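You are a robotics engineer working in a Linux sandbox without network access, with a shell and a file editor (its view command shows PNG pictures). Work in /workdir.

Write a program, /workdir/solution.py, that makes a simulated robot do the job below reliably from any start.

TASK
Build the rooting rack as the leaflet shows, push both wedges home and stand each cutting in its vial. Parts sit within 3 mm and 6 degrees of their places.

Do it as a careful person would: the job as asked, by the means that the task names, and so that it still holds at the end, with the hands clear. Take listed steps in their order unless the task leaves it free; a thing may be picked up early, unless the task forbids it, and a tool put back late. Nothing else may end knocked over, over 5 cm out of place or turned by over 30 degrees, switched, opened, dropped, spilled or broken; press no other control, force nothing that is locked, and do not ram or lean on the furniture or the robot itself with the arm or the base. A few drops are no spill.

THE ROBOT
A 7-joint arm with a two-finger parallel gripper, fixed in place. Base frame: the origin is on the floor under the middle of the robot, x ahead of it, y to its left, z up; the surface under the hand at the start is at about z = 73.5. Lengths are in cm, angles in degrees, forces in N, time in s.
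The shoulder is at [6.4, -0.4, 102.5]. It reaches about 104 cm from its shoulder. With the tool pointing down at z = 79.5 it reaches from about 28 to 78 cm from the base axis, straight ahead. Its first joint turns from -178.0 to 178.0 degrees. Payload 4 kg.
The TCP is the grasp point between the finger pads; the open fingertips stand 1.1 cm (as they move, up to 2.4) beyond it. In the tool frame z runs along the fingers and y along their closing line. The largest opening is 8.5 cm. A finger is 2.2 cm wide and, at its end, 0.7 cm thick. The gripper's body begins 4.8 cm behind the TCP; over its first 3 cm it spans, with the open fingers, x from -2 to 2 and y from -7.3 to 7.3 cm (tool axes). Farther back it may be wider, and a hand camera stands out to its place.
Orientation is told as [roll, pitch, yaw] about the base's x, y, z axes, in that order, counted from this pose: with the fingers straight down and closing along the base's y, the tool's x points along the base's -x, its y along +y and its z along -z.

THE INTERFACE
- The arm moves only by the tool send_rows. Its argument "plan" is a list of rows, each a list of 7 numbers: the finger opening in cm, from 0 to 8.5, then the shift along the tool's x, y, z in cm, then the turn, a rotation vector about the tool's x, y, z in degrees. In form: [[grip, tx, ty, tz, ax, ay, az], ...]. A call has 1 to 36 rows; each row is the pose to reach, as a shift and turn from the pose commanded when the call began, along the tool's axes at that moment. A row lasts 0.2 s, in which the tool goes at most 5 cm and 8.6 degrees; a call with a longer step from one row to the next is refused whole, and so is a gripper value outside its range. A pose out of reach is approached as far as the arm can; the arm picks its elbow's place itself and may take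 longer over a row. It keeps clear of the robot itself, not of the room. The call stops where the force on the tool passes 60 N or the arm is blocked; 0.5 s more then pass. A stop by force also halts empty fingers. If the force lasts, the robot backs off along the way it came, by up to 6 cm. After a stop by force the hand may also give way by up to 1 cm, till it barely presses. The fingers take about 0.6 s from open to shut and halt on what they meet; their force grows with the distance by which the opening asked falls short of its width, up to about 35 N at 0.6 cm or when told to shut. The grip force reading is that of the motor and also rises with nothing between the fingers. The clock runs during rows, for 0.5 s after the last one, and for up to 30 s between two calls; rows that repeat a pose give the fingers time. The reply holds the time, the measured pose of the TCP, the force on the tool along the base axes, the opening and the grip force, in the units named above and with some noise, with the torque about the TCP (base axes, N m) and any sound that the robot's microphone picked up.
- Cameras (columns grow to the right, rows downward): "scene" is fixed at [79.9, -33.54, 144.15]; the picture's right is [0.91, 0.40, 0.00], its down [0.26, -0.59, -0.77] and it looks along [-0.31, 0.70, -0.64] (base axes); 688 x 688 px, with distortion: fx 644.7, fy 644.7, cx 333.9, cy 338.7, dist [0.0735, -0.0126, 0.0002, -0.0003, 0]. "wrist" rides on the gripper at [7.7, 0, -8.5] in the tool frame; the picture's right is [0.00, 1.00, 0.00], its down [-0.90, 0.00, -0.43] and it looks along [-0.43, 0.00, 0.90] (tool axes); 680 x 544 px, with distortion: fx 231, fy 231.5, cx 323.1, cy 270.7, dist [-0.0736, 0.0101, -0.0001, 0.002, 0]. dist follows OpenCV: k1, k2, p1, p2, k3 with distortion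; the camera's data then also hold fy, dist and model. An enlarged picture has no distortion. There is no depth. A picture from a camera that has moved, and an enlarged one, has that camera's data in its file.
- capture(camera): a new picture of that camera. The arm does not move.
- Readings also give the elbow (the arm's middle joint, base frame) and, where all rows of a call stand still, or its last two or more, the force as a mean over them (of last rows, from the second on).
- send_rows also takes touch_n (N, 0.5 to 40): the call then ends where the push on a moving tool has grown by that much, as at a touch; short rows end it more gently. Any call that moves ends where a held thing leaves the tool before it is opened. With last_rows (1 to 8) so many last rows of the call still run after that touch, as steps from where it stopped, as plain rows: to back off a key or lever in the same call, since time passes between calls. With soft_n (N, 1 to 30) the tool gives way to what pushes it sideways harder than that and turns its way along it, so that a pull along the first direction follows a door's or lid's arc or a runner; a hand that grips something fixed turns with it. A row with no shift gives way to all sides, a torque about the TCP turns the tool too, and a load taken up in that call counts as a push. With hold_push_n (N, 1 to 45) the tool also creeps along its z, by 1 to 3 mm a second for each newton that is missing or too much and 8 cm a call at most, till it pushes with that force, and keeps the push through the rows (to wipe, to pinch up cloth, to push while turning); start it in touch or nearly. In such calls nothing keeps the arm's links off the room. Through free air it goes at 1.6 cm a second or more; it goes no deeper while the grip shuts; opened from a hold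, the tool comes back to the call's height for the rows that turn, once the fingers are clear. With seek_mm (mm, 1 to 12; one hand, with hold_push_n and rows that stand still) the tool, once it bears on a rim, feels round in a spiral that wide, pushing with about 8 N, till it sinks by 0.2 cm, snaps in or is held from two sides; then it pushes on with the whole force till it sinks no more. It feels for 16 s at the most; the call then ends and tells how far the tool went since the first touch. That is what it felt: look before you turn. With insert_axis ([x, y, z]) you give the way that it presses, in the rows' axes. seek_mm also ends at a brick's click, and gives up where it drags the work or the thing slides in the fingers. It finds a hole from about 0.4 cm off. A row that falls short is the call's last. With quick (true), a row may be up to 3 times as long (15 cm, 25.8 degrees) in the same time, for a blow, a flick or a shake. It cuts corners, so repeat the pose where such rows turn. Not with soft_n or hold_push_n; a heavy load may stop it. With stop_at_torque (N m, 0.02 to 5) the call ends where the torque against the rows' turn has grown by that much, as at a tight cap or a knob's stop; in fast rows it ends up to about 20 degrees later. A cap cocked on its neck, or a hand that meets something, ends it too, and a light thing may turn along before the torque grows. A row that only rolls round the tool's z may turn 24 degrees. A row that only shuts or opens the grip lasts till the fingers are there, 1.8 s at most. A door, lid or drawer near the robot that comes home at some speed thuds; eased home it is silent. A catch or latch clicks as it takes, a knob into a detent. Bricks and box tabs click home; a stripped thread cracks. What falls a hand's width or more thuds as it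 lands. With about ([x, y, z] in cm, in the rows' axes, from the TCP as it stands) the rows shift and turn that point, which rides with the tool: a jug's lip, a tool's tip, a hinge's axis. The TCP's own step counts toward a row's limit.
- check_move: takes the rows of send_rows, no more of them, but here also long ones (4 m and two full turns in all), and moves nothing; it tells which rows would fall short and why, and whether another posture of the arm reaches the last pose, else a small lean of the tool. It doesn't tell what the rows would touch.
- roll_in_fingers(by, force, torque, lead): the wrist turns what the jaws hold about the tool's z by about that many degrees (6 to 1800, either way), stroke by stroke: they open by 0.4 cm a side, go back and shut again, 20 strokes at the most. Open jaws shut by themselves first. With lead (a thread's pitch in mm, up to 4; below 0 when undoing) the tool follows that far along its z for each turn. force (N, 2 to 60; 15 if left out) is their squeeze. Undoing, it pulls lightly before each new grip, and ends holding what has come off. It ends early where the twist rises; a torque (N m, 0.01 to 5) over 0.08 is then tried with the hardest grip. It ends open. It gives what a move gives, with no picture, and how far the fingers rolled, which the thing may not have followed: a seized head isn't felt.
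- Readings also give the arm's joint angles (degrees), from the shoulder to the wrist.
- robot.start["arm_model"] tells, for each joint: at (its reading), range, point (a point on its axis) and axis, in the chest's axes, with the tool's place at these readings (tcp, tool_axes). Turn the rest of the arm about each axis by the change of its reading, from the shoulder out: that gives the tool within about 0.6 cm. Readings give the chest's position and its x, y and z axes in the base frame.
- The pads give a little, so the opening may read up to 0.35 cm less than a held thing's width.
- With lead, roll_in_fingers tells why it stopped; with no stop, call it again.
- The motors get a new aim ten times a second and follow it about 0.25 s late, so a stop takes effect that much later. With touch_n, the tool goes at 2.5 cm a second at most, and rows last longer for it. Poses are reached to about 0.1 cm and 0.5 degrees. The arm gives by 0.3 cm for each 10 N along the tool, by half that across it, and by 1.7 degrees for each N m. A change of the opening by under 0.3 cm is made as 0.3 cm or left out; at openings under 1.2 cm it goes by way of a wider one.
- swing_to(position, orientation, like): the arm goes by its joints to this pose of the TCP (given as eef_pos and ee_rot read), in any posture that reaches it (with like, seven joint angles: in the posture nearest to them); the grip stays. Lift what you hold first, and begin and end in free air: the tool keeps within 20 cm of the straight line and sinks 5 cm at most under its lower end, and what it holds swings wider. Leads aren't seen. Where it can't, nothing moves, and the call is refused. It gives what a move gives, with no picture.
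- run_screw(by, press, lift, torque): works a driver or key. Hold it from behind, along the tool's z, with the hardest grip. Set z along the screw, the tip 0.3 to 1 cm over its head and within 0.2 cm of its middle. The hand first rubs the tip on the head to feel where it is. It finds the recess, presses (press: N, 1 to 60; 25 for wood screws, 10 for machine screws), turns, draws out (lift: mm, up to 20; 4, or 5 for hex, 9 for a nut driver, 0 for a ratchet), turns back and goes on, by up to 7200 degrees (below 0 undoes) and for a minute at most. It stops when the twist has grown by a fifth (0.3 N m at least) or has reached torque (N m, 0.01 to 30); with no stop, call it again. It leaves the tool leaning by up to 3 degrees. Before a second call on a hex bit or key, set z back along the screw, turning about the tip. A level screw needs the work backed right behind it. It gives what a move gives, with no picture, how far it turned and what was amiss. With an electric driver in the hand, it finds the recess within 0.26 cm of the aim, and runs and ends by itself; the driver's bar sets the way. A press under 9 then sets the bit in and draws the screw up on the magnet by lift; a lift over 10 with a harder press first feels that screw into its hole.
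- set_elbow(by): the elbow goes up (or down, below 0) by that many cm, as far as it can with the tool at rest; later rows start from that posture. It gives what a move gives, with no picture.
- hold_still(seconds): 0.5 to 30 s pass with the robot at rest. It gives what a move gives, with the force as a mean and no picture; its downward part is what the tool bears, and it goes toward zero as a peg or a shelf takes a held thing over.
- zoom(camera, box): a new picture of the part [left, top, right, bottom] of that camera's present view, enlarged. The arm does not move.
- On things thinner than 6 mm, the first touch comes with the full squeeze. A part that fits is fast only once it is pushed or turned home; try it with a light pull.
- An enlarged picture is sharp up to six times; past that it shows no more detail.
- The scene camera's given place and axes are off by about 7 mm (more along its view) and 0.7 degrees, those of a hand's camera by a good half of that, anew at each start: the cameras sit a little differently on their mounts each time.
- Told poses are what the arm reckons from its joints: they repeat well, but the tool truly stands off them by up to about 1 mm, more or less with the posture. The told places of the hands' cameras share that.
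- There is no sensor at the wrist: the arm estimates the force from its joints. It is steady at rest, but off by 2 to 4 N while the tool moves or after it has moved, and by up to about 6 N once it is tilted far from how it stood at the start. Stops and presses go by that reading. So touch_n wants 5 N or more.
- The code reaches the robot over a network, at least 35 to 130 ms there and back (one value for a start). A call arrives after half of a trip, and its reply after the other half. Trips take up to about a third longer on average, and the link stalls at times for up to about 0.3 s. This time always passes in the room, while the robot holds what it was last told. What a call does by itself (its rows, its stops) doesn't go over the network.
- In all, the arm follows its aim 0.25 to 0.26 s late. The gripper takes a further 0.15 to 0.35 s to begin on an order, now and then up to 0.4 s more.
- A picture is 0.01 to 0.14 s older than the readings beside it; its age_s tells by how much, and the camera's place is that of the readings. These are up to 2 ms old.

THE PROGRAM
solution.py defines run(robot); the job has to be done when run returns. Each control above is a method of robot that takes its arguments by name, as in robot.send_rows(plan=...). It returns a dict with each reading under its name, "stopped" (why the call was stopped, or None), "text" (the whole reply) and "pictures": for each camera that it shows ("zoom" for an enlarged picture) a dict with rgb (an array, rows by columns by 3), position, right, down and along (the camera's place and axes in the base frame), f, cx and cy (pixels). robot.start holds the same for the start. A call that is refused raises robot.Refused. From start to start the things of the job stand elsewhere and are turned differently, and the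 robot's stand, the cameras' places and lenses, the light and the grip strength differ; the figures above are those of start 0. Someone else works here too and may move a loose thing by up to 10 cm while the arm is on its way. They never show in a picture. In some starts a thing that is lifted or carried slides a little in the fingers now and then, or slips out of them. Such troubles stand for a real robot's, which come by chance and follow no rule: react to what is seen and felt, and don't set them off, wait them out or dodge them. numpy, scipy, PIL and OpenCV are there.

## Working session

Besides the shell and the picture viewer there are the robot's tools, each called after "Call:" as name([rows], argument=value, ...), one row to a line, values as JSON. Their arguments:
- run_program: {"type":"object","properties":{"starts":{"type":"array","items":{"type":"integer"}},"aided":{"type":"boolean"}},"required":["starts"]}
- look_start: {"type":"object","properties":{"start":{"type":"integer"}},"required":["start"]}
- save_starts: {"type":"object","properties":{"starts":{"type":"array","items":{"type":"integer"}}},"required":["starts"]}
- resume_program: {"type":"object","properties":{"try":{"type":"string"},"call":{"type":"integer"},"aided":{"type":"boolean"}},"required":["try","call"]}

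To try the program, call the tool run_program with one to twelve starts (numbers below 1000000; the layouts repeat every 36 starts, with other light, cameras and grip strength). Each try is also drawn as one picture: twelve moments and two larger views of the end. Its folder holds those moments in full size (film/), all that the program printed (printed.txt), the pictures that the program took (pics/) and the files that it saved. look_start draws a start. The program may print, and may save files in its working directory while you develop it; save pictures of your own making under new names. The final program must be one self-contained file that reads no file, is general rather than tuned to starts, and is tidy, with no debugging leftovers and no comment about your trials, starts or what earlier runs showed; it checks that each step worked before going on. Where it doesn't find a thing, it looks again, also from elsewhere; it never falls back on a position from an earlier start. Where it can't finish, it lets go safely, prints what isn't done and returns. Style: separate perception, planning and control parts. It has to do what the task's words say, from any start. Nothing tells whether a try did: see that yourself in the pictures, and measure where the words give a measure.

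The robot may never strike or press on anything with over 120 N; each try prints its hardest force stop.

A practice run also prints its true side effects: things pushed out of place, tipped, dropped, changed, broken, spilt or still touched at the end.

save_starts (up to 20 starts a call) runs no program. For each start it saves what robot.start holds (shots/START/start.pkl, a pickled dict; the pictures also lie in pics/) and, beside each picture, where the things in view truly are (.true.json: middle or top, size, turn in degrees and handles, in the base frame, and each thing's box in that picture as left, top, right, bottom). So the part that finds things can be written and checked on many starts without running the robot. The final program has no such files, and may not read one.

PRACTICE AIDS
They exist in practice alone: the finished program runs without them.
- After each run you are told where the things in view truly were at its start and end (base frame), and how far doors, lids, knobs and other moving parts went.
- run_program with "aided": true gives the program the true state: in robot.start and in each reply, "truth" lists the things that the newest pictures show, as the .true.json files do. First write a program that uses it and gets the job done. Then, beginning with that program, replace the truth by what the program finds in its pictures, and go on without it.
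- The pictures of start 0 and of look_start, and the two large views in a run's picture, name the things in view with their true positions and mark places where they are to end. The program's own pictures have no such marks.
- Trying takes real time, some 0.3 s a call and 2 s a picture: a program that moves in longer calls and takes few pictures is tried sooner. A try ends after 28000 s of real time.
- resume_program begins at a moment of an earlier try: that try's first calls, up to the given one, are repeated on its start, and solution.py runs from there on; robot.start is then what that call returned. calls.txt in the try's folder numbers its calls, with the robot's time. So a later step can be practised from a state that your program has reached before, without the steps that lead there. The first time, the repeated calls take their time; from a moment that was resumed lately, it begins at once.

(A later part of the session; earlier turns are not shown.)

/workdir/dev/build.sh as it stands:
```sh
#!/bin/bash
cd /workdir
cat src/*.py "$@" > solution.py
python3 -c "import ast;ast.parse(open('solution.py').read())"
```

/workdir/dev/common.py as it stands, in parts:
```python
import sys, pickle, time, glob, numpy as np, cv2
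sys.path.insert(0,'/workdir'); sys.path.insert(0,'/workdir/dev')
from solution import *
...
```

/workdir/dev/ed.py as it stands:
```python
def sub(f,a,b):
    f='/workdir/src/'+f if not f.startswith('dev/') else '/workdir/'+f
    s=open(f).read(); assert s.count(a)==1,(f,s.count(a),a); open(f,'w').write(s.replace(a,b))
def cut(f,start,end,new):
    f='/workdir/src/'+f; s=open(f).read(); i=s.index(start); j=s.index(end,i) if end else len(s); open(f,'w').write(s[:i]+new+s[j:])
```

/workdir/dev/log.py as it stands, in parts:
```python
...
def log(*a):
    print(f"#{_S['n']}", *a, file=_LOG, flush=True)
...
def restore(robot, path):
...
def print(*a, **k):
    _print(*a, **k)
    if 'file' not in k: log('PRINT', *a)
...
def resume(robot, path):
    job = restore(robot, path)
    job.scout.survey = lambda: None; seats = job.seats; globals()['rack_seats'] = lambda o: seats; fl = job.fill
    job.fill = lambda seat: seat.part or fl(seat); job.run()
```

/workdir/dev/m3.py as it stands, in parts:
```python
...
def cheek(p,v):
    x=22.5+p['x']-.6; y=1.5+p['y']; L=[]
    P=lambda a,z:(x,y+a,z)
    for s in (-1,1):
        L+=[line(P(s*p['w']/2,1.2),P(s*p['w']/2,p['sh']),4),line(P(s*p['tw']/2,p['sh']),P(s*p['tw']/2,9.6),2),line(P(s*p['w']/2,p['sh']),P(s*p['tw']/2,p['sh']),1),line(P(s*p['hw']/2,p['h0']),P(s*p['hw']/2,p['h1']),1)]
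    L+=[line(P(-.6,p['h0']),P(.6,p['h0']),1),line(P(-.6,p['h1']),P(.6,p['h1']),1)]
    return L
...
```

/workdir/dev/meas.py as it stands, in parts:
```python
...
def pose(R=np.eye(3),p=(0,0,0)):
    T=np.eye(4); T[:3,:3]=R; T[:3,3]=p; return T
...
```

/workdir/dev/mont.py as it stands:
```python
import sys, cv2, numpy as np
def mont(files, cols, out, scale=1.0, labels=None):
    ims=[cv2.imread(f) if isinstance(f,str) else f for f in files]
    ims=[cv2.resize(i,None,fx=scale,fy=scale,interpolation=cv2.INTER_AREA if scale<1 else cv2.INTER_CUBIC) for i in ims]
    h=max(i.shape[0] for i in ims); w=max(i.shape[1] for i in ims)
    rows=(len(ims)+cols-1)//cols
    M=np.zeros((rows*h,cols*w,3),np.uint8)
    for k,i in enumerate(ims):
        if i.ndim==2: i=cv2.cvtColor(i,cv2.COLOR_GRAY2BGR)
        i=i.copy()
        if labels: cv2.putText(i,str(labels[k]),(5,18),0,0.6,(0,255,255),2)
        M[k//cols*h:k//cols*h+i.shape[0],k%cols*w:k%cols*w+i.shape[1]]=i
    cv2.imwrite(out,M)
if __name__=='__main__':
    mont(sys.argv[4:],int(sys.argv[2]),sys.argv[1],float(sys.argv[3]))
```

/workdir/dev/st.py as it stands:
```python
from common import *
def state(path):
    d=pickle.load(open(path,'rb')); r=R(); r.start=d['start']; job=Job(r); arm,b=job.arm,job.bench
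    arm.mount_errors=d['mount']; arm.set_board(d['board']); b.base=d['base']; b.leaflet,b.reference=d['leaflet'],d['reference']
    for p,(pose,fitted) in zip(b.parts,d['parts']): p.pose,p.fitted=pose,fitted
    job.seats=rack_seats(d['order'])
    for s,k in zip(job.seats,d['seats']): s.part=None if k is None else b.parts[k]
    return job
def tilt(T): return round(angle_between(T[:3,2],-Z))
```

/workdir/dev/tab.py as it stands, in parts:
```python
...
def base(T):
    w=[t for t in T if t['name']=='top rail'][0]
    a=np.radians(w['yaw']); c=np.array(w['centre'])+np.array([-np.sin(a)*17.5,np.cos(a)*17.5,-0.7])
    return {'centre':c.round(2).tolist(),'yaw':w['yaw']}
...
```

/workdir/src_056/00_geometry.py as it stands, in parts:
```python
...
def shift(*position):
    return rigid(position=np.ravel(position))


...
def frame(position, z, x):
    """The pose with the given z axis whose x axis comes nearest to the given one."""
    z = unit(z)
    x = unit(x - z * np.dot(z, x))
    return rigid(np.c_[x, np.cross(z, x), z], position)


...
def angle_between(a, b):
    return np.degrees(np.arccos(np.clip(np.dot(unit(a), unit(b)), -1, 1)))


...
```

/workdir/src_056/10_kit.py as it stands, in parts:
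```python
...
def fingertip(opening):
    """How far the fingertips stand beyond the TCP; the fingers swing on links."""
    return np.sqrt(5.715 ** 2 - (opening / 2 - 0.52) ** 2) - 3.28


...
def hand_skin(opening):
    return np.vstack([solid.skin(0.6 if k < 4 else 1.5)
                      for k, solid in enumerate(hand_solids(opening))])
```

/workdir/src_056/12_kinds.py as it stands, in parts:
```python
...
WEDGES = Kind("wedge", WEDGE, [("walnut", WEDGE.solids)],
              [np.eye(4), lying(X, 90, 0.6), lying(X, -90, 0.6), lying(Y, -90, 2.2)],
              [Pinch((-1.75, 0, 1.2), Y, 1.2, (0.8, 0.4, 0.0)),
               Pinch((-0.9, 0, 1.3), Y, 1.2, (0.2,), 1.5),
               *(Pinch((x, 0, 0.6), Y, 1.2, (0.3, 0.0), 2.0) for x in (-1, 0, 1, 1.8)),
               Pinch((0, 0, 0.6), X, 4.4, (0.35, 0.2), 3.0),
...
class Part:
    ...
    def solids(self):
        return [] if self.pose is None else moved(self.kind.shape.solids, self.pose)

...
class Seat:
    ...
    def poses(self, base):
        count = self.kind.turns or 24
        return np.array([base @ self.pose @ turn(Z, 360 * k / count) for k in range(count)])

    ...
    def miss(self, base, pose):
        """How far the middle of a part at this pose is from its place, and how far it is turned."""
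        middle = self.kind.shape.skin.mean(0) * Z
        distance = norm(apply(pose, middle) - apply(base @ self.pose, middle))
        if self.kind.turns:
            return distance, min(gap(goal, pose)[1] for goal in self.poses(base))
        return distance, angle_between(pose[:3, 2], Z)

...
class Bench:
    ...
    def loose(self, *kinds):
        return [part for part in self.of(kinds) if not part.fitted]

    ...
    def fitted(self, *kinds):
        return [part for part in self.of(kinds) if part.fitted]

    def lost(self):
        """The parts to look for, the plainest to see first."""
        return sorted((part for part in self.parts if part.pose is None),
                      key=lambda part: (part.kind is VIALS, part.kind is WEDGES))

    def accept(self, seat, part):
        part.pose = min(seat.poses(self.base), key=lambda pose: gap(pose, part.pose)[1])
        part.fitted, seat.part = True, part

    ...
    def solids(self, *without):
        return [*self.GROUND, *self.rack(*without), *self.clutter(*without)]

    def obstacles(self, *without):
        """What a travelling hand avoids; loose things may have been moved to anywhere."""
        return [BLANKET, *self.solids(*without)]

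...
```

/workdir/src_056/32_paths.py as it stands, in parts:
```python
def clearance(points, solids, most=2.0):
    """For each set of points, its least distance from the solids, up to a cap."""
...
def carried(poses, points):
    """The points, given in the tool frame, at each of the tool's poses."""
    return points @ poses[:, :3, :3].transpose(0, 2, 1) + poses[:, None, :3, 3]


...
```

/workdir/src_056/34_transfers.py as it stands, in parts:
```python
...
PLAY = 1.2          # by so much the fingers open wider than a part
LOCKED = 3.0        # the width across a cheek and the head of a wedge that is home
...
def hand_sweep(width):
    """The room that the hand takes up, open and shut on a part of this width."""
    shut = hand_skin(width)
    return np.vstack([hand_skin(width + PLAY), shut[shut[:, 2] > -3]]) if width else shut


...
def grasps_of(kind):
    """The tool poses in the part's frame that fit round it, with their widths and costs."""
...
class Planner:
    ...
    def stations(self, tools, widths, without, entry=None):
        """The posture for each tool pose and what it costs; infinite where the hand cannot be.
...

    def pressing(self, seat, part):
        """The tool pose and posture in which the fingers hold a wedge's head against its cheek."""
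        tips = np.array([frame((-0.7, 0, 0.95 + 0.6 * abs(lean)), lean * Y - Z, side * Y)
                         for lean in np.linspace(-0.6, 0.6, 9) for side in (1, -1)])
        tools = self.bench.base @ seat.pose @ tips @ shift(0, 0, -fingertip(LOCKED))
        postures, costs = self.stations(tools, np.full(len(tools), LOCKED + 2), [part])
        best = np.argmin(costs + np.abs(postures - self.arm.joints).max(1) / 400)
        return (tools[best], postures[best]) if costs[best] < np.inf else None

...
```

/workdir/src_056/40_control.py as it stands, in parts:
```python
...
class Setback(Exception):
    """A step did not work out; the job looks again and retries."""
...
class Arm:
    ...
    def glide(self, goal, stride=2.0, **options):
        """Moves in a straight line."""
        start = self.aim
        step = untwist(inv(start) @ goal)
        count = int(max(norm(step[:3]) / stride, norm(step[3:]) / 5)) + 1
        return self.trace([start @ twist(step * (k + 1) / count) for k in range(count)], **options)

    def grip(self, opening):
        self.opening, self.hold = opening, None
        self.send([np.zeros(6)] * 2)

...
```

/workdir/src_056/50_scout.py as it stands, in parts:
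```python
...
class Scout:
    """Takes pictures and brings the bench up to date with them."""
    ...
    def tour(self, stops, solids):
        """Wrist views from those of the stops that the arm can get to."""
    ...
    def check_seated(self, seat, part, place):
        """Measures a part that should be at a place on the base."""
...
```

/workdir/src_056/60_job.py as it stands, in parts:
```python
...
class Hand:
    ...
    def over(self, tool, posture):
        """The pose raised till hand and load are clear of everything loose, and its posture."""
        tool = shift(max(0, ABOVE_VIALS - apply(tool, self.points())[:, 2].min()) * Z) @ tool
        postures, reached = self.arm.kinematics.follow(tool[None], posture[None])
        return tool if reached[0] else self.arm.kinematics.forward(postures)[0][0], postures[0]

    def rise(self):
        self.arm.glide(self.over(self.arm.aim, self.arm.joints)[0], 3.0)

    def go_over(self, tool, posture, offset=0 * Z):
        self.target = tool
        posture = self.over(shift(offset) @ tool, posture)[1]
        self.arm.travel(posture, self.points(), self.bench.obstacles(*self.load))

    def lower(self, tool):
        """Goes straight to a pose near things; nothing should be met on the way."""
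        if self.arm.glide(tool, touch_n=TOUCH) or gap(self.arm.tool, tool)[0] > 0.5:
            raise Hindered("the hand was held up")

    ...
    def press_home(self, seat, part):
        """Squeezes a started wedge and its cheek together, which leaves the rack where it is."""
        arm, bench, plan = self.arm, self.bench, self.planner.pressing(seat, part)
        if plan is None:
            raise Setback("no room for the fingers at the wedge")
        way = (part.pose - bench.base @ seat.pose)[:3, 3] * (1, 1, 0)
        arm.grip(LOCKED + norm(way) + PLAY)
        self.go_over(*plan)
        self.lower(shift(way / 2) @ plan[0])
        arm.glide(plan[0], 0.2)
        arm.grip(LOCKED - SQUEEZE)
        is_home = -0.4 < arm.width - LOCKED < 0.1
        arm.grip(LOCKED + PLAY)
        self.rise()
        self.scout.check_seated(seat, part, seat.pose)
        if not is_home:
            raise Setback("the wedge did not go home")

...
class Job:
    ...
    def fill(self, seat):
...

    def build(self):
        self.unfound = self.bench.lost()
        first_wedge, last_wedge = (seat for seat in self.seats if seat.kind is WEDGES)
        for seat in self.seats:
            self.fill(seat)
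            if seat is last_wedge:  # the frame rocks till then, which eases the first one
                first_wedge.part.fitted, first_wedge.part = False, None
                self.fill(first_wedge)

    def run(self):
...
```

```bash
cd /workdir; cat > /tmp/e.py <<'EOF'
import sys; sys.path.insert(0,'/workdir/dev')
from ed import *
sub('34_transfers.py','''    def pressing(self, seat, part):
        """The tool pose and posture in which the fingers hold a wedge's head against its cheek."""
        tips = np.array([frame((-0.7, 0, 0.95 + 0.6 * abs(lean)), lean * Y - Z, side * Y)
                         for lean in np.linspace(-0.6, 0.6, 9) for side in (1, -1)])
        tools = self.bench.base @ seat.pose @ tips @ shift(0, 0, -fingertip(LOCKED))
        postures, costs = self.stations(tools, np.full(len(tools), LOCKED + 2), [part])
''','''    def pressing(self, seat, part, width):
        """The tool pose and posture in which the fingers hold a wedge's head against its cheek."""
        tips = np.array([frame((-0.7, 0, 0.95 + 0.6 * abs(lean)), lean * Y - Z, side * Y)
                         for lean in np.linspace(-1.5, 1.5, 21) for side in (1, -1)])
        tools = self.bench.base @ seat.pose @ tips @ shift(0, 0, -fingertip(LOCKED))
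        postures, costs = self.stations(tools, np.full(len(tools), width), [part])
''')
sub('60_job.py','''        arm, bench, plan = self.arm, self.bench, self.planner.pressing(seat, part)
        if plan is None:
            raise Setback("no room for the fingers at the wedge")
        way = (part.pose - bench.base @ seat.pose)[:3, 3] * (1, 1, 0)
        arm.grip(LOCKED + norm(way) + PLAY)
''','''        arm, way = self.arm, (part.pose - self.bench.base @ seat.pose)[:3, 3] * (1, 1, 0)
        width = LOCKED + max(0, round(norm(way) - 0.2, 1))
        plan = self.planner.pressing(seat, part, width)
        if plan is None:
            raise Setback("no room for the fingers at the wedge")
        arm.grip(width + PLAY)
''')
sub('60_job.py','''    def build(self):
        self.unfound = self.bench.lost()
        first_wedge, last_wedge = (seat for seat in self.seats if seat.kind is WEDGES)
        for seat in self.seats:
            self.fill(seat)
            if seat is last_wedge:  # the frame rocks till then, which eases the first one
                first_wedge.part.fitted, first_wedge.part = False, None
                self.fill(first_wedge)
''','''    def refill(self, seat):
        seat.part.fitted, seat.part = False, None
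        self.fill(seat)

    def build(self):
        self.unfound = self.bench.lost()
        wedges = [seat for seat in self.seats if seat.kind is WEDGES]
        for seat in self.seats:
            self.fill(seat)
            if seat is wedges[1]:  # the frame rocks till then, which eases the first one
                self.refill(wedges[0])
        for seat in wedges[::-1]:
            if not self.scout.is_still_home(seat):
                print(f"{seat.name}: it has eased out")
                self.refill(seat)
''')
s=open('/workdir/src/50_scout.py').read().rstrip('\n')
s+='''

    def is_still_home(self, seat):
        """Takes a fresh look at a wedge that has been pressed home."""
        self.tour([((1.2 * seat.pose[0, 3], -8, 20), 90, -35)], self.bench.obstacles())
        with suppress(Setback):
            self.check_seated(seat, seat.part, seat.pose)
            return seat.miss(self.bench.base, seat.part.pose)[0] < 0.2
        return False


'''
open('/workdir/src/50_scout.py','w').write(s)
EOF
python3 /tmp/e.py; tail -c 200 src_056/50_scout.py | cat -A | tail -4; head -3 src/60_job.py; dev/build.sh; cat > dev/t_x.py <<'EOF'
from common import *
from st import state
for run in sorted(glob.glob('runs/057_*'))+sorted(glob.glob('runs/055_*')):
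    p=max(glob.glob(run+'/state*.pkl'),key=lambda s:int(s.split('state')[1][:-4]))
    job=state(p); b=job.bench; out=[]
    seat=job.seats[-1]
    if not seat.part:
        part=b.loose(seat.kind)[0]; part.pose=seat.poses(b.base)[np.random.randint(24)]; b.accept(seat,part)
    for seat in job.seats[4:6]:
        for w in (3.1,3.4,4.5):
            plan=job.planner.pressing(seat,seat.part,w)
            if plan is None: out.append('none'); continue
            job.arm.reading=dict(job.arm.reading,grip_width=w+PLAY)
            t,q=job.hand.over(*plan)
            out.append((round(angle_between(plan[0][:3,2],-Z)*np.sign(plan[0][1,2])),round(float(clearance(carried(t[None],hand_skin(round(w+PLAY,1))),b.solids(seat.part))[0]),2)))
    print(run,out)
EOF
OMP_NUM_THREADS=1 dev/py dev/t_x.py
```

```text
 part, part.pose, support):$
            part.lose()$
        if part.pose is None or not seat.takes(bench.base, part.pose):$
            raise Setback(f"the {part.kind.name} does not sit in its place")$
# ==================================================================================================
# Control: picking, placing and fitting
# ==================================================================================================
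runs/057_start1049 ['none', 'none', 'none', 'none', 'none', 'none']
runs/057_start1126 ['none', 'none', 'none', 'none', 'none', 'none']
runs/057_start1300 ['none', 'none', 'none', 'none', 'none', 'none']
runs/057_start1339 ['none', 'none', 'none', 'none', 'none', 'none']
runs/057_start1377 ['none', 'none', 'none', 'none', 'none', 'none']
runs/057_start1416 ['none', 'none', 'none', 'none', 'none', 'none']
runs/057_start1455 ['none', 'none', 'none', 'none', 'none', 'none']
runs/057_start1493 ['none', 'none', 'none', 'none', 'none', 'none']
runs/057_start1531 ['none', 'none', 'none', 'none', 'none', 'none']
runs/057_start1570 ['none', 'none', 'none', 'none', 'none', 'none']
runs/057_start1609 ['none', 'none', 'none', 'none', 'none', 'none']
runs/057_start942 ['none', 'none', 'none', 'none', 'none', 'none']
runs/055_start474 ['none', 'none', 'none', 'none', 'none', 'none']
runs/055_start510 ['none', 'none', 'none', 'none', 'none', 'none']
runs/055_start562 ['none', 'none', 'none', 'none', 'none', 'none']
runs/055_start601 ['none', 'none', 'none', 'none', 'none', 'none']
runs/055_start631 ['none', 'none', 'none', 'none', 'none', 'none']
runs/055_start649 ['none', 'none', 'none', 'none', 'none', 'none']
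runs/055_start693 ['none', 'none', 'none', 'none', 'none', 'none']
runs/055_start720 ['none', 'none', 'none', 'none', 'none', 'none']
runs/055_start777 ['none', 'none', 'none', 'none', 'none', 'none']
runs/055_start810 ['none', 'none', 'none', 'none', 'none', 'none']
runs/055_start841 ['none', 'none', 'none', 'none', 'none', 'none']
runs/055_start872 ['none', 'none', 'none', 'none', 'none', 'none']
```

```bash
cd /workdir; cat > dev/t_y.py <<'EOF'
from common import *
from st import state
job=state('runs/057_start1377/state644.pkl'); b=job.bench
seat=job.seats[4]
for w in (3.0,3.1):
  for lean in (0,0.3,0.6,0.9,1.2,1.5,2,3):
    tip=frame((-0.7, 0, min(1.95,0.95 + 0.6 * abs(lean))), lean * Y - Z, Y)
    t=b.base@seat.pose@tip@shift(0,0,-fingertip(LOCKED))
    out={}
    for p in b.fitted():
        if p is not seat.part:
            c=clearance(carried(t[None],hand_sweep(w)),p.solids,1.0)[0]
            if c<0.5: out[p.kind.name]=round(c,2)
    print(w,lean,out)
EOF
OMP_NUM_THREADS=1 dev/py dev/t_y.py
```

```text
3.0 0 {'cheek': np.float64(-0.0), 'vial': np.float64(0.27), 'purple cutting': np.float64(-0.44)}
3.0 0.3 {'cheek': np.float64(-0.0), 'vial': np.float64(0.25), 'purple cutting': np.float64(-0.45)}
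3.0 0.6 {'cheek': np.float64(-0.0), 'vial': np.float64(0.26), 'purple cutting': np.float64(-0.35)}
3.0 0.9 {'cheek': np.float64(-0.0), 'vial': np.float64(0.25), 'purple cutting': np.float64(0.03)}
3.0 1.2 {'cheek': np.float64(-0.0), 'vial': np.float64(0.25), 'purple cutting': np.float64(0.21)}
3.0 1.5 {'cheek': np.float64(-0.0), 'vial': np.float64(0.29), 'purple cutting': np.float64(0.22)}
3.0 2 {'cheek': np.float64(-0.0), 'vial': np.float64(0.34), 'purple cutting': np.float64(0.24)}
3.0 3 {'cheek': np.float64(-0.0), 'vial': np.float64(0.35), 'purple cutting': np.float64(0.28)}
3.1 0 {'cheek': np.float64(0.05), 'vial': np.float64(0.22), 'purple cutting': np.float64(-0.46)}
3.1 0.3 {'cheek': np.float64(0.05), 'vial': np.float64(0.2), 'purple cutting': np.float64(-0.44)}
3.1 0.6 {'cheek': np.float64(0.05), 'vial': np.float64(0.21), 'purple cutting': np.float64(-0.3)}
3.1 0.9 {'cheek': np.float64(0.05), 'vial': np.float64(0.2), 'purple cutting': np.float64(0.04)}
3.1 1.2 {'cheek': np.float64(0.05), 'vial': np.float64(0.21), 'purple cutting': np.float64(0.16)}
3.1 1.5 {'cheek': np.float64(0.05), 'vial': np.float64(0.25), 'purple cutting': np.float64(0.17)}
3.1 2 {'cheek': np.float64(0.05), 'vial': np.float64(0.3), 'purple cutting': np.float64(0.2)}
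3.1 3 {'cheek': np.float64(0.05), 'vial': np.float64(0.31), 'purple cutting': np.float64(0.23)}
```

```bash
cd /workdir; cat > /tmp/e.py <<'EOF'
import sys; sys.path.insert(0,'/workdir/dev')
from ed import *
sub('60_job.py','''        width = LOCKED + max(0, round(norm(way) - 0.2, 1))
''','''        width = LOCKED + (round(norm(way), 1) if norm(way) > 0.8 else 0.2)
''')
EOF
python3 /tmp/e.py; dev/build.sh; sed -i 's/(3.1,3.4,4.5)/(3.2,)/' dev/t_x.py; OMP_NUM_THREADS=1 dev/py dev/t_x.py
```

```text
runs/057_start1049 [(37, 0.43), (31, -0.01)]
runs/057_start1126 [(46, -0.18), (46, -0.06)]
runs/057_start1300 ['none', (46, -0.18)]
runs/057_start1339 [(46, -0.18), (46, -0.18)]
runs/057_start1377 [(46, -0.22), (31, -0.01)]
runs/057_start1416 [(31, -0.01), (46, -0.22)]
runs/057_start1455 [(42, 0.12), (46, -0.18)]
runs/057_start1493 [(46, -0.18), (37, -0.08)]
runs/057_start1531 [(46, 0.47), (46, -0.18)]
runs/057_start1570 [(46, -0.14), (37, 0.43)]
runs/057_start1609 [(46, -0.18), (42, -0.1)]
runs/057_start942 [(46, -0.22), (42, -0.1)]
runs/055_start474 [(46, -0.06), (37, 0.2)]
runs/055_start510 [(46, -0.22), (42, 0.12)]
runs/055_start562 [(46, -0.18), (37, 0.2)]
runs/055_start601 [(46, -0.18), (42, -0.1)]
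runs/055_start631 [(46, 0.47), (46, -0.22)]
runs/055_start649 ['none', (37, 0.43)]
runs/055_start693 [(46, -0.22), (46, -0.06)]
runs/055_start720 [(42, 0.12), (46, -0.14)]
runs/055_start777 [(46, -0.22), (46, -0.06)]
runs/055_start810 [(42, 0.47), (46, -0.18)]
runs/055_start841 [(46, -0.22), (31, -0.01)]
runs/055_start872 [(46, -0.22), (46, -0.06)]
```

```bash
cd /workdir; cat > /tmp/e.py <<'EOF'
import sys; sys.path.insert(0,'/workdir/dev')
from ed import *
sub('60_job.py','''        arm.grip(width + PLAY)
        self.go_over(*plan)
''','''        arm.grip(width + PLAY)
        self.go_over(*plan, -4 * plan[0][:3, 2])
''')
sub('60_job.py','''        arm.grip(LOCKED + PLAY)
        self.rise()
''','''        arm.grip(LOCKED + PLAY)
        arm.glide(arm.aim @ shift(0, 0, -4))
''')
sub('34_transfers.py','np.linspace(-1.5, 1.5, 21)','np.linspace(-1.8, 1.8, 25)')
EOF
python3 /tmp/e.py; dev/build.sh; sed -i 's/t,q=job.hand.over(\*plan)/t,q=job.hand.over(plan[0]@shift(0,0,-4),plan[1])/' dev/t_x.py; OMP_NUM_THREADS=1 dev/py dev/t_x.py
```

```text
runs/057_start1049 [(37, 1.82), (46, 1.14)]
runs/057_start1126 [(46, 1.21), (42, 1.02)]
runs/057_start1300 ['none', (46, 1.18)]
runs/057_start1339 [(46, 1.68), (46, 1.14)]
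runs/057_start1377 [(46, 1.27), (46, 1.14)]
runs/057_start1416 [(31, 1.17), (37, 1.82)]
runs/057_start1455 [(42, 1.94), (42, 1.02)]
runs/057_start1493 [(46, 1.21), (42, 1.02)]
runs/057_start1531 [(46, 2.0), (46, 1.68)]
runs/057_start1570 [(46, 1.18), (31, 1.17)]
runs/057_start1609 [(46, 1.68), (42, 1.94)]
runs/057_start942 [(46, 1.21), (31, 1.17)]
runs/055_start474 [(46, 1.02), (31, 1.17)]
runs/055_start510 [(46, 1.21), (46, 1.18)]
runs/055_start562 [(46, 1.13), (37, 1.82)]
runs/055_start601 [(46, 1.68), (37, 1.82)]
runs/055_start631 [(46, 2.0), (42, 1.94)]
runs/055_start649 ['none', (46, 1.21)]
runs/055_start693 [(46, 1.27), (37, 1.82)]
runs/055_start720 [(42, 1.94), (42, 1.94)]
runs/055_start777 [(46, 1.27), (46, 1.21)]
runs/055_start810 [(42, 1.94), (46, 1.18)]
runs/055_start841 [(46, 1.27), (46, 1.21)]
runs/055_start872 [(46, 1.27), (31, 1.17)]
```

```bash
cd /workdir; cat > dev/mkres.py <<'EOF'
import sys,base64,zlib,subprocess
run,call=sys.argv[1:3]
d=base64.b64encode(zlib.compress(open(f'/workdir/runs/{run}/state{call}.pkl','rb').read())).decode()
open('/tmp/res.py','w').write(f'''
def main(robot):
    import base64, zlib
    open('from.pkl', 'wb').write(zlib.decompress(base64.b64decode({d!r})))
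    resume(robot, 'from.pkl')
''')
subprocess.run(['/workdir/dev/build.sh','dev/log.py','/tmp/res.py',*sys.argv[3:]])
EOF
cat > exp/force_press.py <<'EOF'

_ish = Scout.is_still_home
def _still(self, seat):
    r = _ish(self, seat); print('still home', seat.name, r, seat.miss(self.bench.base, seat.part.pose)); return False
Scout.is_still_home = _still
EOF
python3 dev/mkres.py 057_start1377 644 exp/force_press.py
```

```text
(no output)
```

Call:
resume_program(try="057_start1377", call=644)

```text
start 1377: the program ran to its end; ended at 1145 s after 98 calls; force stops 0; side effects: none; picture: runs/060_start1377/film.png
truly, at the start (base frame, cm): side cheek middle [59.7, 21.0, 79.6], turned -90.0 degrees; locking wedge middle [47.2, 5.1, 75.4], turned 37.0 degrees; side cheek middle [59.7, -24.0, 79.6], turned -90.0 degrees; locking wedge middle [39.9, -36.4, 75.4], turned -162.0 degrees; top rail middle [40.7, -1.5, 76.1], turned -90.0 degrees; rooting vial middle [42.3, 37.9, 79.9], turned 75.0 degrees; tradescantia cutting middle [54.9, -38.2, 75.8], turned 158.0 degrees; rooting vial middle [74.4, 26.2, 74.9], turned -88.0 degrees; pothos cutting middle [48.2, -3.7, 75.8], turned 3.0 degrees; rooting vial middle [47.8, 24.4, 79.9], turned 89.0 degrees; coleus cutting middle [51.7, -29.2, 75.8], turned 123.0 degrees; rooting vial middle [66.5, 10.3, 79.9], turned 4.0 degrees; philodendron cutting middle [45.5, -41.4, 75.8], turned -96.0 degrees; slate sign middle [60.7, 32.0, 76.8], turned -90.0 degrees; work board middle [50.9, -1.5, 76.6], turned -90.0 degrees; rooting rack base middle [58.1, -1.5, 75.4], turned -90.0 degrees
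truly, at the end (base frame, cm): side cheek middle [58.2, 12.3, 80.2], turned -91.0 degrees; locking wedge middle [58.2, 12.5, 84.4], turned -91.0 degrees; side cheek middle [58.2, -15.3, 80.2], turned -90.0 degrees; locking wedge middle [58.2, -15.5, 84.4], turned 90.0 degrees; top rail middle [58.2, -1.5, 82.9], turned -90.0 degrees; rooting vial middle [58.2, -4.7, 80.7], turned 75.0 degrees; tradescantia cutting middle [58.2, 8.1, 87.8], turned -171.0 degrees; rooting vial middle [58.2, -11.0, 80.7], turned 150.0 degrees; pothos cutting middle [58.2, 1.7, 87.7], turned 136.0 degrees; rooting vial middle [58.2, 1.7, 80.7], turned 89.0 degrees; coleus cutting middle [58.2, -4.7, 87.7], turned 174.0 degrees; rooting vial middle [58.2, 8.1, 80.7], turned 19.0 degrees; philodendron cutting middle [58.2, -11.0, 87.8], turned 137.0 degrees; slate sign middle [54.7, -1.5, 77.2], turned -90.0 degrees; work board middle [50.9, -1.5, 76.6], turned -90.0 degrees; rooting rack base middle [58.2, -1.5, 75.4], turned -90.0 degrees
still home right wedge True (np.float64(0.030135525900963682), np.float64(0.043758783713088875))
right wedge: it has eased out
still home left wedge True (np.float64(0.015878523660277307), np.float64(0.024477406853336346))
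left wedge: it has eased out
Not done: nothing
calls 742 real 374 t 1145.0
```

```bash
cd /workdir; diff -r src_056 src; dev/lg 060_start1377 680 745 all | grep -v "share\|at_rack\|follow_rack" | cut -c1-140
```

```text
diff -r src_056/22_board.py src/22_board.py
66,67c66,69
<     """The correction to the scene camera's pose."""
<     seen, _ = fit_pose(views, LANDMARKS, np.eye(4), (0.9, 0.9, 0.9, 0.6, 0.6, 0.6), rounds=4)
---
>     """The correction to the scene camera's pose; the board's edges repeat, hence many guesses."""
>     seen, _ = best_fit(
>         fit_pose(views, LANDMARKS, shift(x, y, 0), (0.9, 0.9, 0.9, 0.6, 0.6, 0.6), rounds=4)
>         for x in (0, -1.4, 1.4, -2.8, 2.8) for y in (0, -2, 2))
diff -r src_056/34_transfers.py src/34_transfers.py
244c244
<     def pressing(self, seat, part):
---
>     def pressing(self, seat, part, width):
247c247
<                          for lean in np.linspace(-0.6, 0.6, 9) for side in (1, -1)])
---
>                          for lean in np.linspace(-1.8, 1.8, 25) for side in (1, -1)])
249c249
<         postures, costs = self.stations(tools, np.full(len(tools), LOCKED + 2), [part])
---
>         postures, costs = self.stations(tools, np.full(len(tools), width), [part])
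diff -r src_056/50_scout.py src/50_scout.py
212a213,222
> 
>     def is_still_home(self, seat):
>         """Takes a fresh look at a wedge that has been pressed home."""
>         self.tour([((1.2 * seat.pose[0, 3], -8, 20), 90, -35)], self.bench.obstacles())
>         with suppress(Setback):
>             self.check_seated(seat, seat.part, seat.pose)
>             return seat.miss(self.bench.base, seat.part.pose)[0] < 0.2
>         return False
> 
> 
diff -r src_056/60_job.py src/60_job.py
233c233,235
<         arm, bench, plan = self.arm, self.bench, self.planner.pressing(seat, part)
---
>         arm, way = self.arm, (part.pose - self.bench.base @ seat.pose)[:3, 3] * (1, 1, 0)
>         width = LOCKED + (round(norm(way), 1) if norm(way) > 0.8 else 0.2)
>         plan = self.planner.pressing(seat, part, width)
236,238c238,239
<         way = (part.pose - bench.base @ seat.pose)[:3, 3] * (1, 1, 0)
<         arm.grip(LOCKED + norm(way) + PLAY)
<         self.go_over(*plan)
---
>         arm.grip(width + PLAY)
>         self.go_over(*plan, -4 * plan[0][:3, 2])
244c245
<         self.rise()
---
>         arm.glide(arm.aim @ shift(0, 0, -4))
323a325,328
>     def refill(self, seat):
>         seat.part.fitted, seat.part = False, None
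>         self.fill(seat)
> 
326c331
<         first_wedge, last_wedge = (seat for seat in self.seats if seat.kind is WEDGES)
---
>         wedges = [seat for seat in self.seats if seat.kind is WEDGES]
329,331c334,339
<             if seat is last_wedge:  # the frame rocks till then, which eases the first one
<                 first_wedge.part.fitted, first_wedge.part = False, None
<                 self.fill(first_wedge)
---
>             if seat is wedges[1]:  # the frame rocks till then, which eases the first one
>                 self.refill(wedges[0])
>         for seat in wedges[::-1]:
>             if not self.scout.is_still_home(seat):
>                 print(f"{seat.name}: it has eased out")
>                 self.refill(seat)
#680 send_ n1 {'touch_n': 8.0} t1060 [10.94 -1.25 19.6 ] F [ 4.2 3.3 -0.7] g 2.73 1.4 
#684 held CUTTING [681, 682, 684] [ 0.03 0. 0.02 0.01 -0.02 -0.02] s0.67 at [ 9.6 0.05 17.6 ]
#685 send_ n2 t1062 [10.7 -1.15 18.98] F [ 4.5 3.5 -0.4] g 2.73 0.6 
#686 send_ n27 {'touch_n': 6} t1068 [10.74 -1.13 13.76] F [3.6 3.4 1.7] g 2.73 0.9 
#690 held CUTTING [687, 688, 690] [-0.05 -0.01 -0.04 0.01 0.06 -0.01] s0.65 at [ 9.43 0.16 11.81]
#691 send_ n2 t1071 [10.73 -1.13 13.74] F [3.5 3.3 0.3] g 4.12 0.0 
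#692 send_ n3 t1072 [12.71 -3.11 14.78] F [ 2.5 3.3 -2.1] g 4.12 0.1 
#696 fit check_seated CUTTING [693, 694, 696] [ 0.03 -0.01 -0.02 -0.06 -0.02 0. ] s0.69 at [ 9.55 0.05 11.78]
#696 fit check_seated CUTTING [693, 694, 696] [ 0.03 -0.11 -0. -0.25 0. 0. ] s0.76 at [ 9.48 0.12 11.8 ]
#696 SEATED yellow cutting [0.1 0.25]
#697 send_ n2 t1074 [12.72 -3.16 19.05] F [ 2.9 3.6 -1.1] g 4.12 0.2 
#697 STEP yellow cutting real 277
#698 send_ n2 t1075 [12.7 -3.14 18.98] F [ 3. 4. -1.] g 8.53 0.1 
#699 swing n0 t1080 [ 6.38 -3.91 27.4 ] F [ 2.7 3. -2.6] g 8.53 0.0 
#700 swing n0 t1083 [16.86 -8.01 20.06] F [ 1.5 1.1 -0.3] g 8.53 0.0 
#705 fit check_seated WEDGE [702, 703, 705] [-0.02 -0.01 -0.01 0.02 -0.04 0.01] s0.69 at [14.01 0.07 8.99]
#705 fit check_seated WEDGE [702, 703, 705] [-0.02 -0.01 -0.03 0.34 -0.1 0.05] s0.70 at [14.01 0.07 8.97]
#705 SEATED right wedge [0.03 0.04]
#705 PRINT still home right wedge True ((0.030135525900963682), (0.043758783713088875))
#705 PRINT right wedge: it has eased out
#705 STEP right wedge real 288
#706 send_ n2 t1085 [16.85 -8.01 20.06] F [ 1.4 1.1 -0.3] g 4.41 0.1 
#707 swing n0 t1088 [14.71 -3.74 15.45] F [ 2.1 0.2 -0.7] g 4.43 0.1 
#708 send_ n2 {'touch_n': 8.0} t1090 [14.7 -1.32 12.3 ] F [ 1.1 1.3 -0.7] g 4.41 0.0 
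#709 send_ n1 t1091 [14.68 -1.33 12.3 ] F [ 1. 1.3 -0.7] g 4.41 0.0 
#710 send_ n2 t1097 [14.67 -1.34 12.32] F [ 0.9 2.1 -0.1] g 3.0 22.8 
#711 send_ n2 t1098 [14.67 -1.34 12.32] F [ 1.3 1.9 -0.8] g 4.2 0.0 
#712 send_ n3 t1099 [14.75 -3.74 15.51] F [ 0.1 0.8 -1.1] g 4.2 0.0 
#716 fit check_seated WEDGE [713, 714, 716] [ 0.01 -0.01 0.01 0.04 0.05 0.04] s0.64 at [13.97 0.07 9.01]
#716 fit check_seated WEDGE [713, 714, 716] [ 0. -0. -0.01 0.25 0.66 0.04] s0.67 at [13.98 0.06 8.99]
#716 SEATED right wedge [0.01 0.07]
#717 send_ n2 t1102 [14.73 -3.72 15.47] F [ 0.1 0.6 -1.2] g 8.53 0.0 
#718 send_ n3 t1103 [14.83 -3.71 17.5 ] F [ 1.6 0.9 -1.5] g 8.53 0.1 
#719 send_ n3 t1104 [14.74 -3.7 19.51] F [ 1.1 1.9 -3.4] g 8.53 0.1 
#720 send_ n3 t1106 [14.74 -3.76 22.46] F [-0.2 0.1 -2.2] g 8.53 0.1 
#721 swing n0 t1115 [-16.83 -7.98 20.05] F [ 2.2 0.6 -0.7] g 8.53 0.1 
#726 fit check_seated WEDGE [723, 724, 726] [-0.01 -0.01 -0. -0.02 -0.01 -0.01] s0.74 at [-14.03 0.06 9. ]
#726 fit check_seated WEDGE [723, 724, 726] [-0.01 -0.02 -0. -0.54 -0.15 -0.1 ] s0.76 at [-14.03 0.05 9. ]
#726 SEATED left wedge [0.02 0.02]
#726 PRINT still home left wedge True ((0.015878523660277307), (0.024477406853336346))
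#726 PRINT left wedge: it has eased out
#726 STEP left wedge real 336
#727 send_ n2 t1117 [-16.82 -7.97 20.04] F [ 2.2 0.5 -0.6] g 4.37 0.1 
#728 swing n0 t1123 [-14.68 -4.55 15. ] F [ 1.2 1.2 -1.5] g 4.37 0.0 
#729 send_ n3 {'touch_n': 8.0} t1125 [-14.74 -1.62 12.22] F [ 1.6 0.7 -1.9] g 4.37 0.0 
#730 send_ n1 t1126 [-14.76 -1.64 12.21] F [ 1.5 0.4 -2. ] g 4.37 0.1 
#731 send_ n2 t1132 [-14.69 -1.64 12.2 ] F [ 2.9 1.1 -2.5] g 3.0 23.2 
#732 send_ n2 t1133 [-14.72 -1.62 12.23] F [ 2. 1.1 -1.6] g 4.2 0.0 
#733 send_ n3 t1135 [-14.76 -4.55 14.98] F [ 0.6 1.6 -1.6] g 4.2 0.0 
#737 fit check_seated WEDGE [734, 735, 737] [ 0. -0.01 0. -0.03 0.04 -0.06] s0.62 at [-14.02 0.06 9. ]
#737 fit check_seated WEDGE [734, 735, 737] [ 0.15 -0.07 0.09 0.35 0.45 -0.7 ] s0.69 at [-13.87 0. 9.09]
#737 SEATED left wedge [0.19 0.9 ]
#738 send_ n1 t1136 [-14.76 -4.51 14.96] F [ 0.6 1.7 -1.6] g 4.2 0.1 
#739 send_ n2 t1137 [-14.78 -4.46 16.95] F [ 2.1 1.5 -2.7] g 4.2 0.0 
#740 send_ n2 t1138 [-14.76 -4.45 18.94] F [ 1.9 1.3 -2.7] g 4.2 0.0 
#741 swing n0 t1140 [-14.7 -4.57 23.01] F [ 1.8 1.8 -2.7] g 4.2 0.1 
#742 swing n0 t1145 [ -0.03 -16.03 32.02] F [0.3 0.8 0.3] g 4.2 0.0 
#742 PRINT Not done: nothing
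#742 PRINT calls 742 real 374 t 1145.0
```

```bash
cd /workdir; cat > /tmp/e.py <<'EOF'
import sys; sys.path.insert(0,'/workdir/dev')
from ed import *
sub('50_scout.py','''            return seat.miss(self.bench.base, seat.part.pose)[0] < 0.2
''','''            return (inv(self.bench.base @ seat.pose) @ seat.part.pose)[0, 3] > -0.2
''')
EOF
python3 /tmp/e.py; head -2 runs/060_start1377/calls.txt; tail -2 runs/060_start1377/calls.txt; ls runs/060_start1377/*.pkl
cat > exp/pull.py <<'EOF'

def resume(robot, path):
    job = restore(robot, path); arm, b, hand = job.arm, job.bench, job.hand
    job.scout.survey = lambda: None; seats = job.seats; globals()['rack_seats'] = lambda o: seats
    for seat in seats[4:6]:
        if not seat.part: b.accept(seat, b.loose(WEDGES)[0])
        part = seat.part
        g, w, c = grasps_of(WEDGES)
        q, cost = job.planner.stations(part.pose @ g, w, [part])
        k = np.argmin(cost + c + 100 * (w != 1.2)); t = part.pose @ g[k]
        arm.grip(2.4); hand.go_over(t, q[k], -4 * t[:3, 2]); hand.lower(t); arm.grip(0.2)
        arm.glide(shift(-0.36 * part.pose[:3, 0]) @ arm.aim, 0.1); arm.grip(2.4); arm.glide(arm.aim @ shift(0, 0, -4))
    r = arm.robot.capture(camera='scene'); print([(t['name'][:13], t['centre']) for t in r['truth'] if 'wedge' in t['name'] or 'base' in t['name']])
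    fl, ref = job.fill, job.refill; n = [0]
    job.fill = lambda seat: seat.part or fl(seat)
    def refill(seat):
        n[0] += 1
        if n[0] > 1: ref(seat)
    job.refill = refill
    job.run()
EOF
python3 dev/mkres.py 060_start1377 705 exp/pull.py
```

```text
1 0.9 s capture
2 1.1 s zoom
741 1140.5 s swing_to
742 1145.0 s swing_to
runs/060_start1377/fits.pkl
runs/060_start1377/from.pkl
runs/060_start1377/piccalls.pkl
runs/060_start1377/state644.pkl
runs/060_start1377/state657.pkl
runs/060_start1377/state697.pkl
runs/060_start1377/state705.pkl
runs/060_start1377/state726.pkl
```

Call:
resume_program(try="060_start1377", call=705, aided=true)

```text
start 1377: the program ran to its end; ended at 1191 s after 62 calls; force stops 0; side effects: none; picture: runs/061_start1377/film.png
truly, at the start (base frame, cm): side cheek middle [59.7, 21.0, 79.6], turned -90.0 degrees; locking wedge middle [47.2, 5.1, 75.4], turned 37.0 degrees; side cheek middle [59.7, -24.0, 79.6], turned -90.0 degrees; locking wedge middle [39.9, -36.4, 75.4], turned -162.0 degrees; top rail middle [40.7, -1.5, 76.1], turned -90.0 degrees; rooting vial middle [42.3, 37.9, 79.9], turned 75.0 degrees; tradescantia cutting middle [54.9, -38.2, 75.8], turned 158.0 degrees; rooting vial middle [74.4, 26.2, 74.9], turned -88.0 degrees; pothos cutting middle [48.2, -3.7, 75.8], turned 3.0 degrees; rooting vial middle [47.8, 24.4, 79.9], turned 89.0 degrees; coleus cutting middle [51.7, -29.2, 75.8], turned 123.0 degrees; rooting vial middle [66.5, 10.3, 79.9], turned 4.0 degrees; philodendron cutting middle [45.5, -41.4, 75.8], turned -96.0 degrees; slate sign middle [60.7, 32.0, 76.8], turned -90.0 degrees; work board middle [50.9, -1.5, 76.6], turned -90.0 degrees; rooting rack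 base middle [58.1, -1.5, 75.4], turned -90.0 degrees
truly, at the end (base frame, cm): side cheek middle [58.2, 12.3, 80.2], turned -91.0 degrees; locking wedge middle [58.2, 12.5, 84.4], turned -91.0 degrees; side cheek middle [58.2, -15.3, 80.2], turned -90.0 degrees; locking wedge middle [58.1, -15.5, 84.4], turned 87.0 degrees; top rail middle [58.2, -1.5, 82.9], turned -90.0 degrees; rooting vial middle [58.2, -4.7, 80.7], turned 75.0 degrees; tradescantia cutting middle [58.2, 8.2, 87.8], turned -171.0 degrees; rooting vial middle [58.2, -11.0, 80.7], turned 150.0 degrees; pothos cutting middle [58.2, 1.7, 87.7], turned 136.0 degrees; rooting vial middle [58.2, 1.8, 80.7], turned 89.0 degrees; coleus cutting middle [58.2, -4.7, 87.7], turned 174.0 degrees; rooting vial middle [58.2, 8.1, 80.7], turned 19.0 degrees; philodendron cutting middle [58.2, -11.0, 87.8], turned 137.0 degrees; slate sign middle [54.7, -1.5, 77.2], turned -90.0 degrees; work board middle [50.9, -1.5, 76.6], turned -90.0 degrees; rooting rack base middle [58.2, -1.5, 75.4], turned -90.0 degrees
[('locking wedge', [58.2, 12.9, 84.4]), ('locking wedge', [58.1, -15.9, 84.4]), ('rooting rack ', [58.2, -1.5, 75.4])]
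right wedge: it has eased out
left wedge: it has eased out
Not done: nothing
calls 767 real 219 t 1190.5
```

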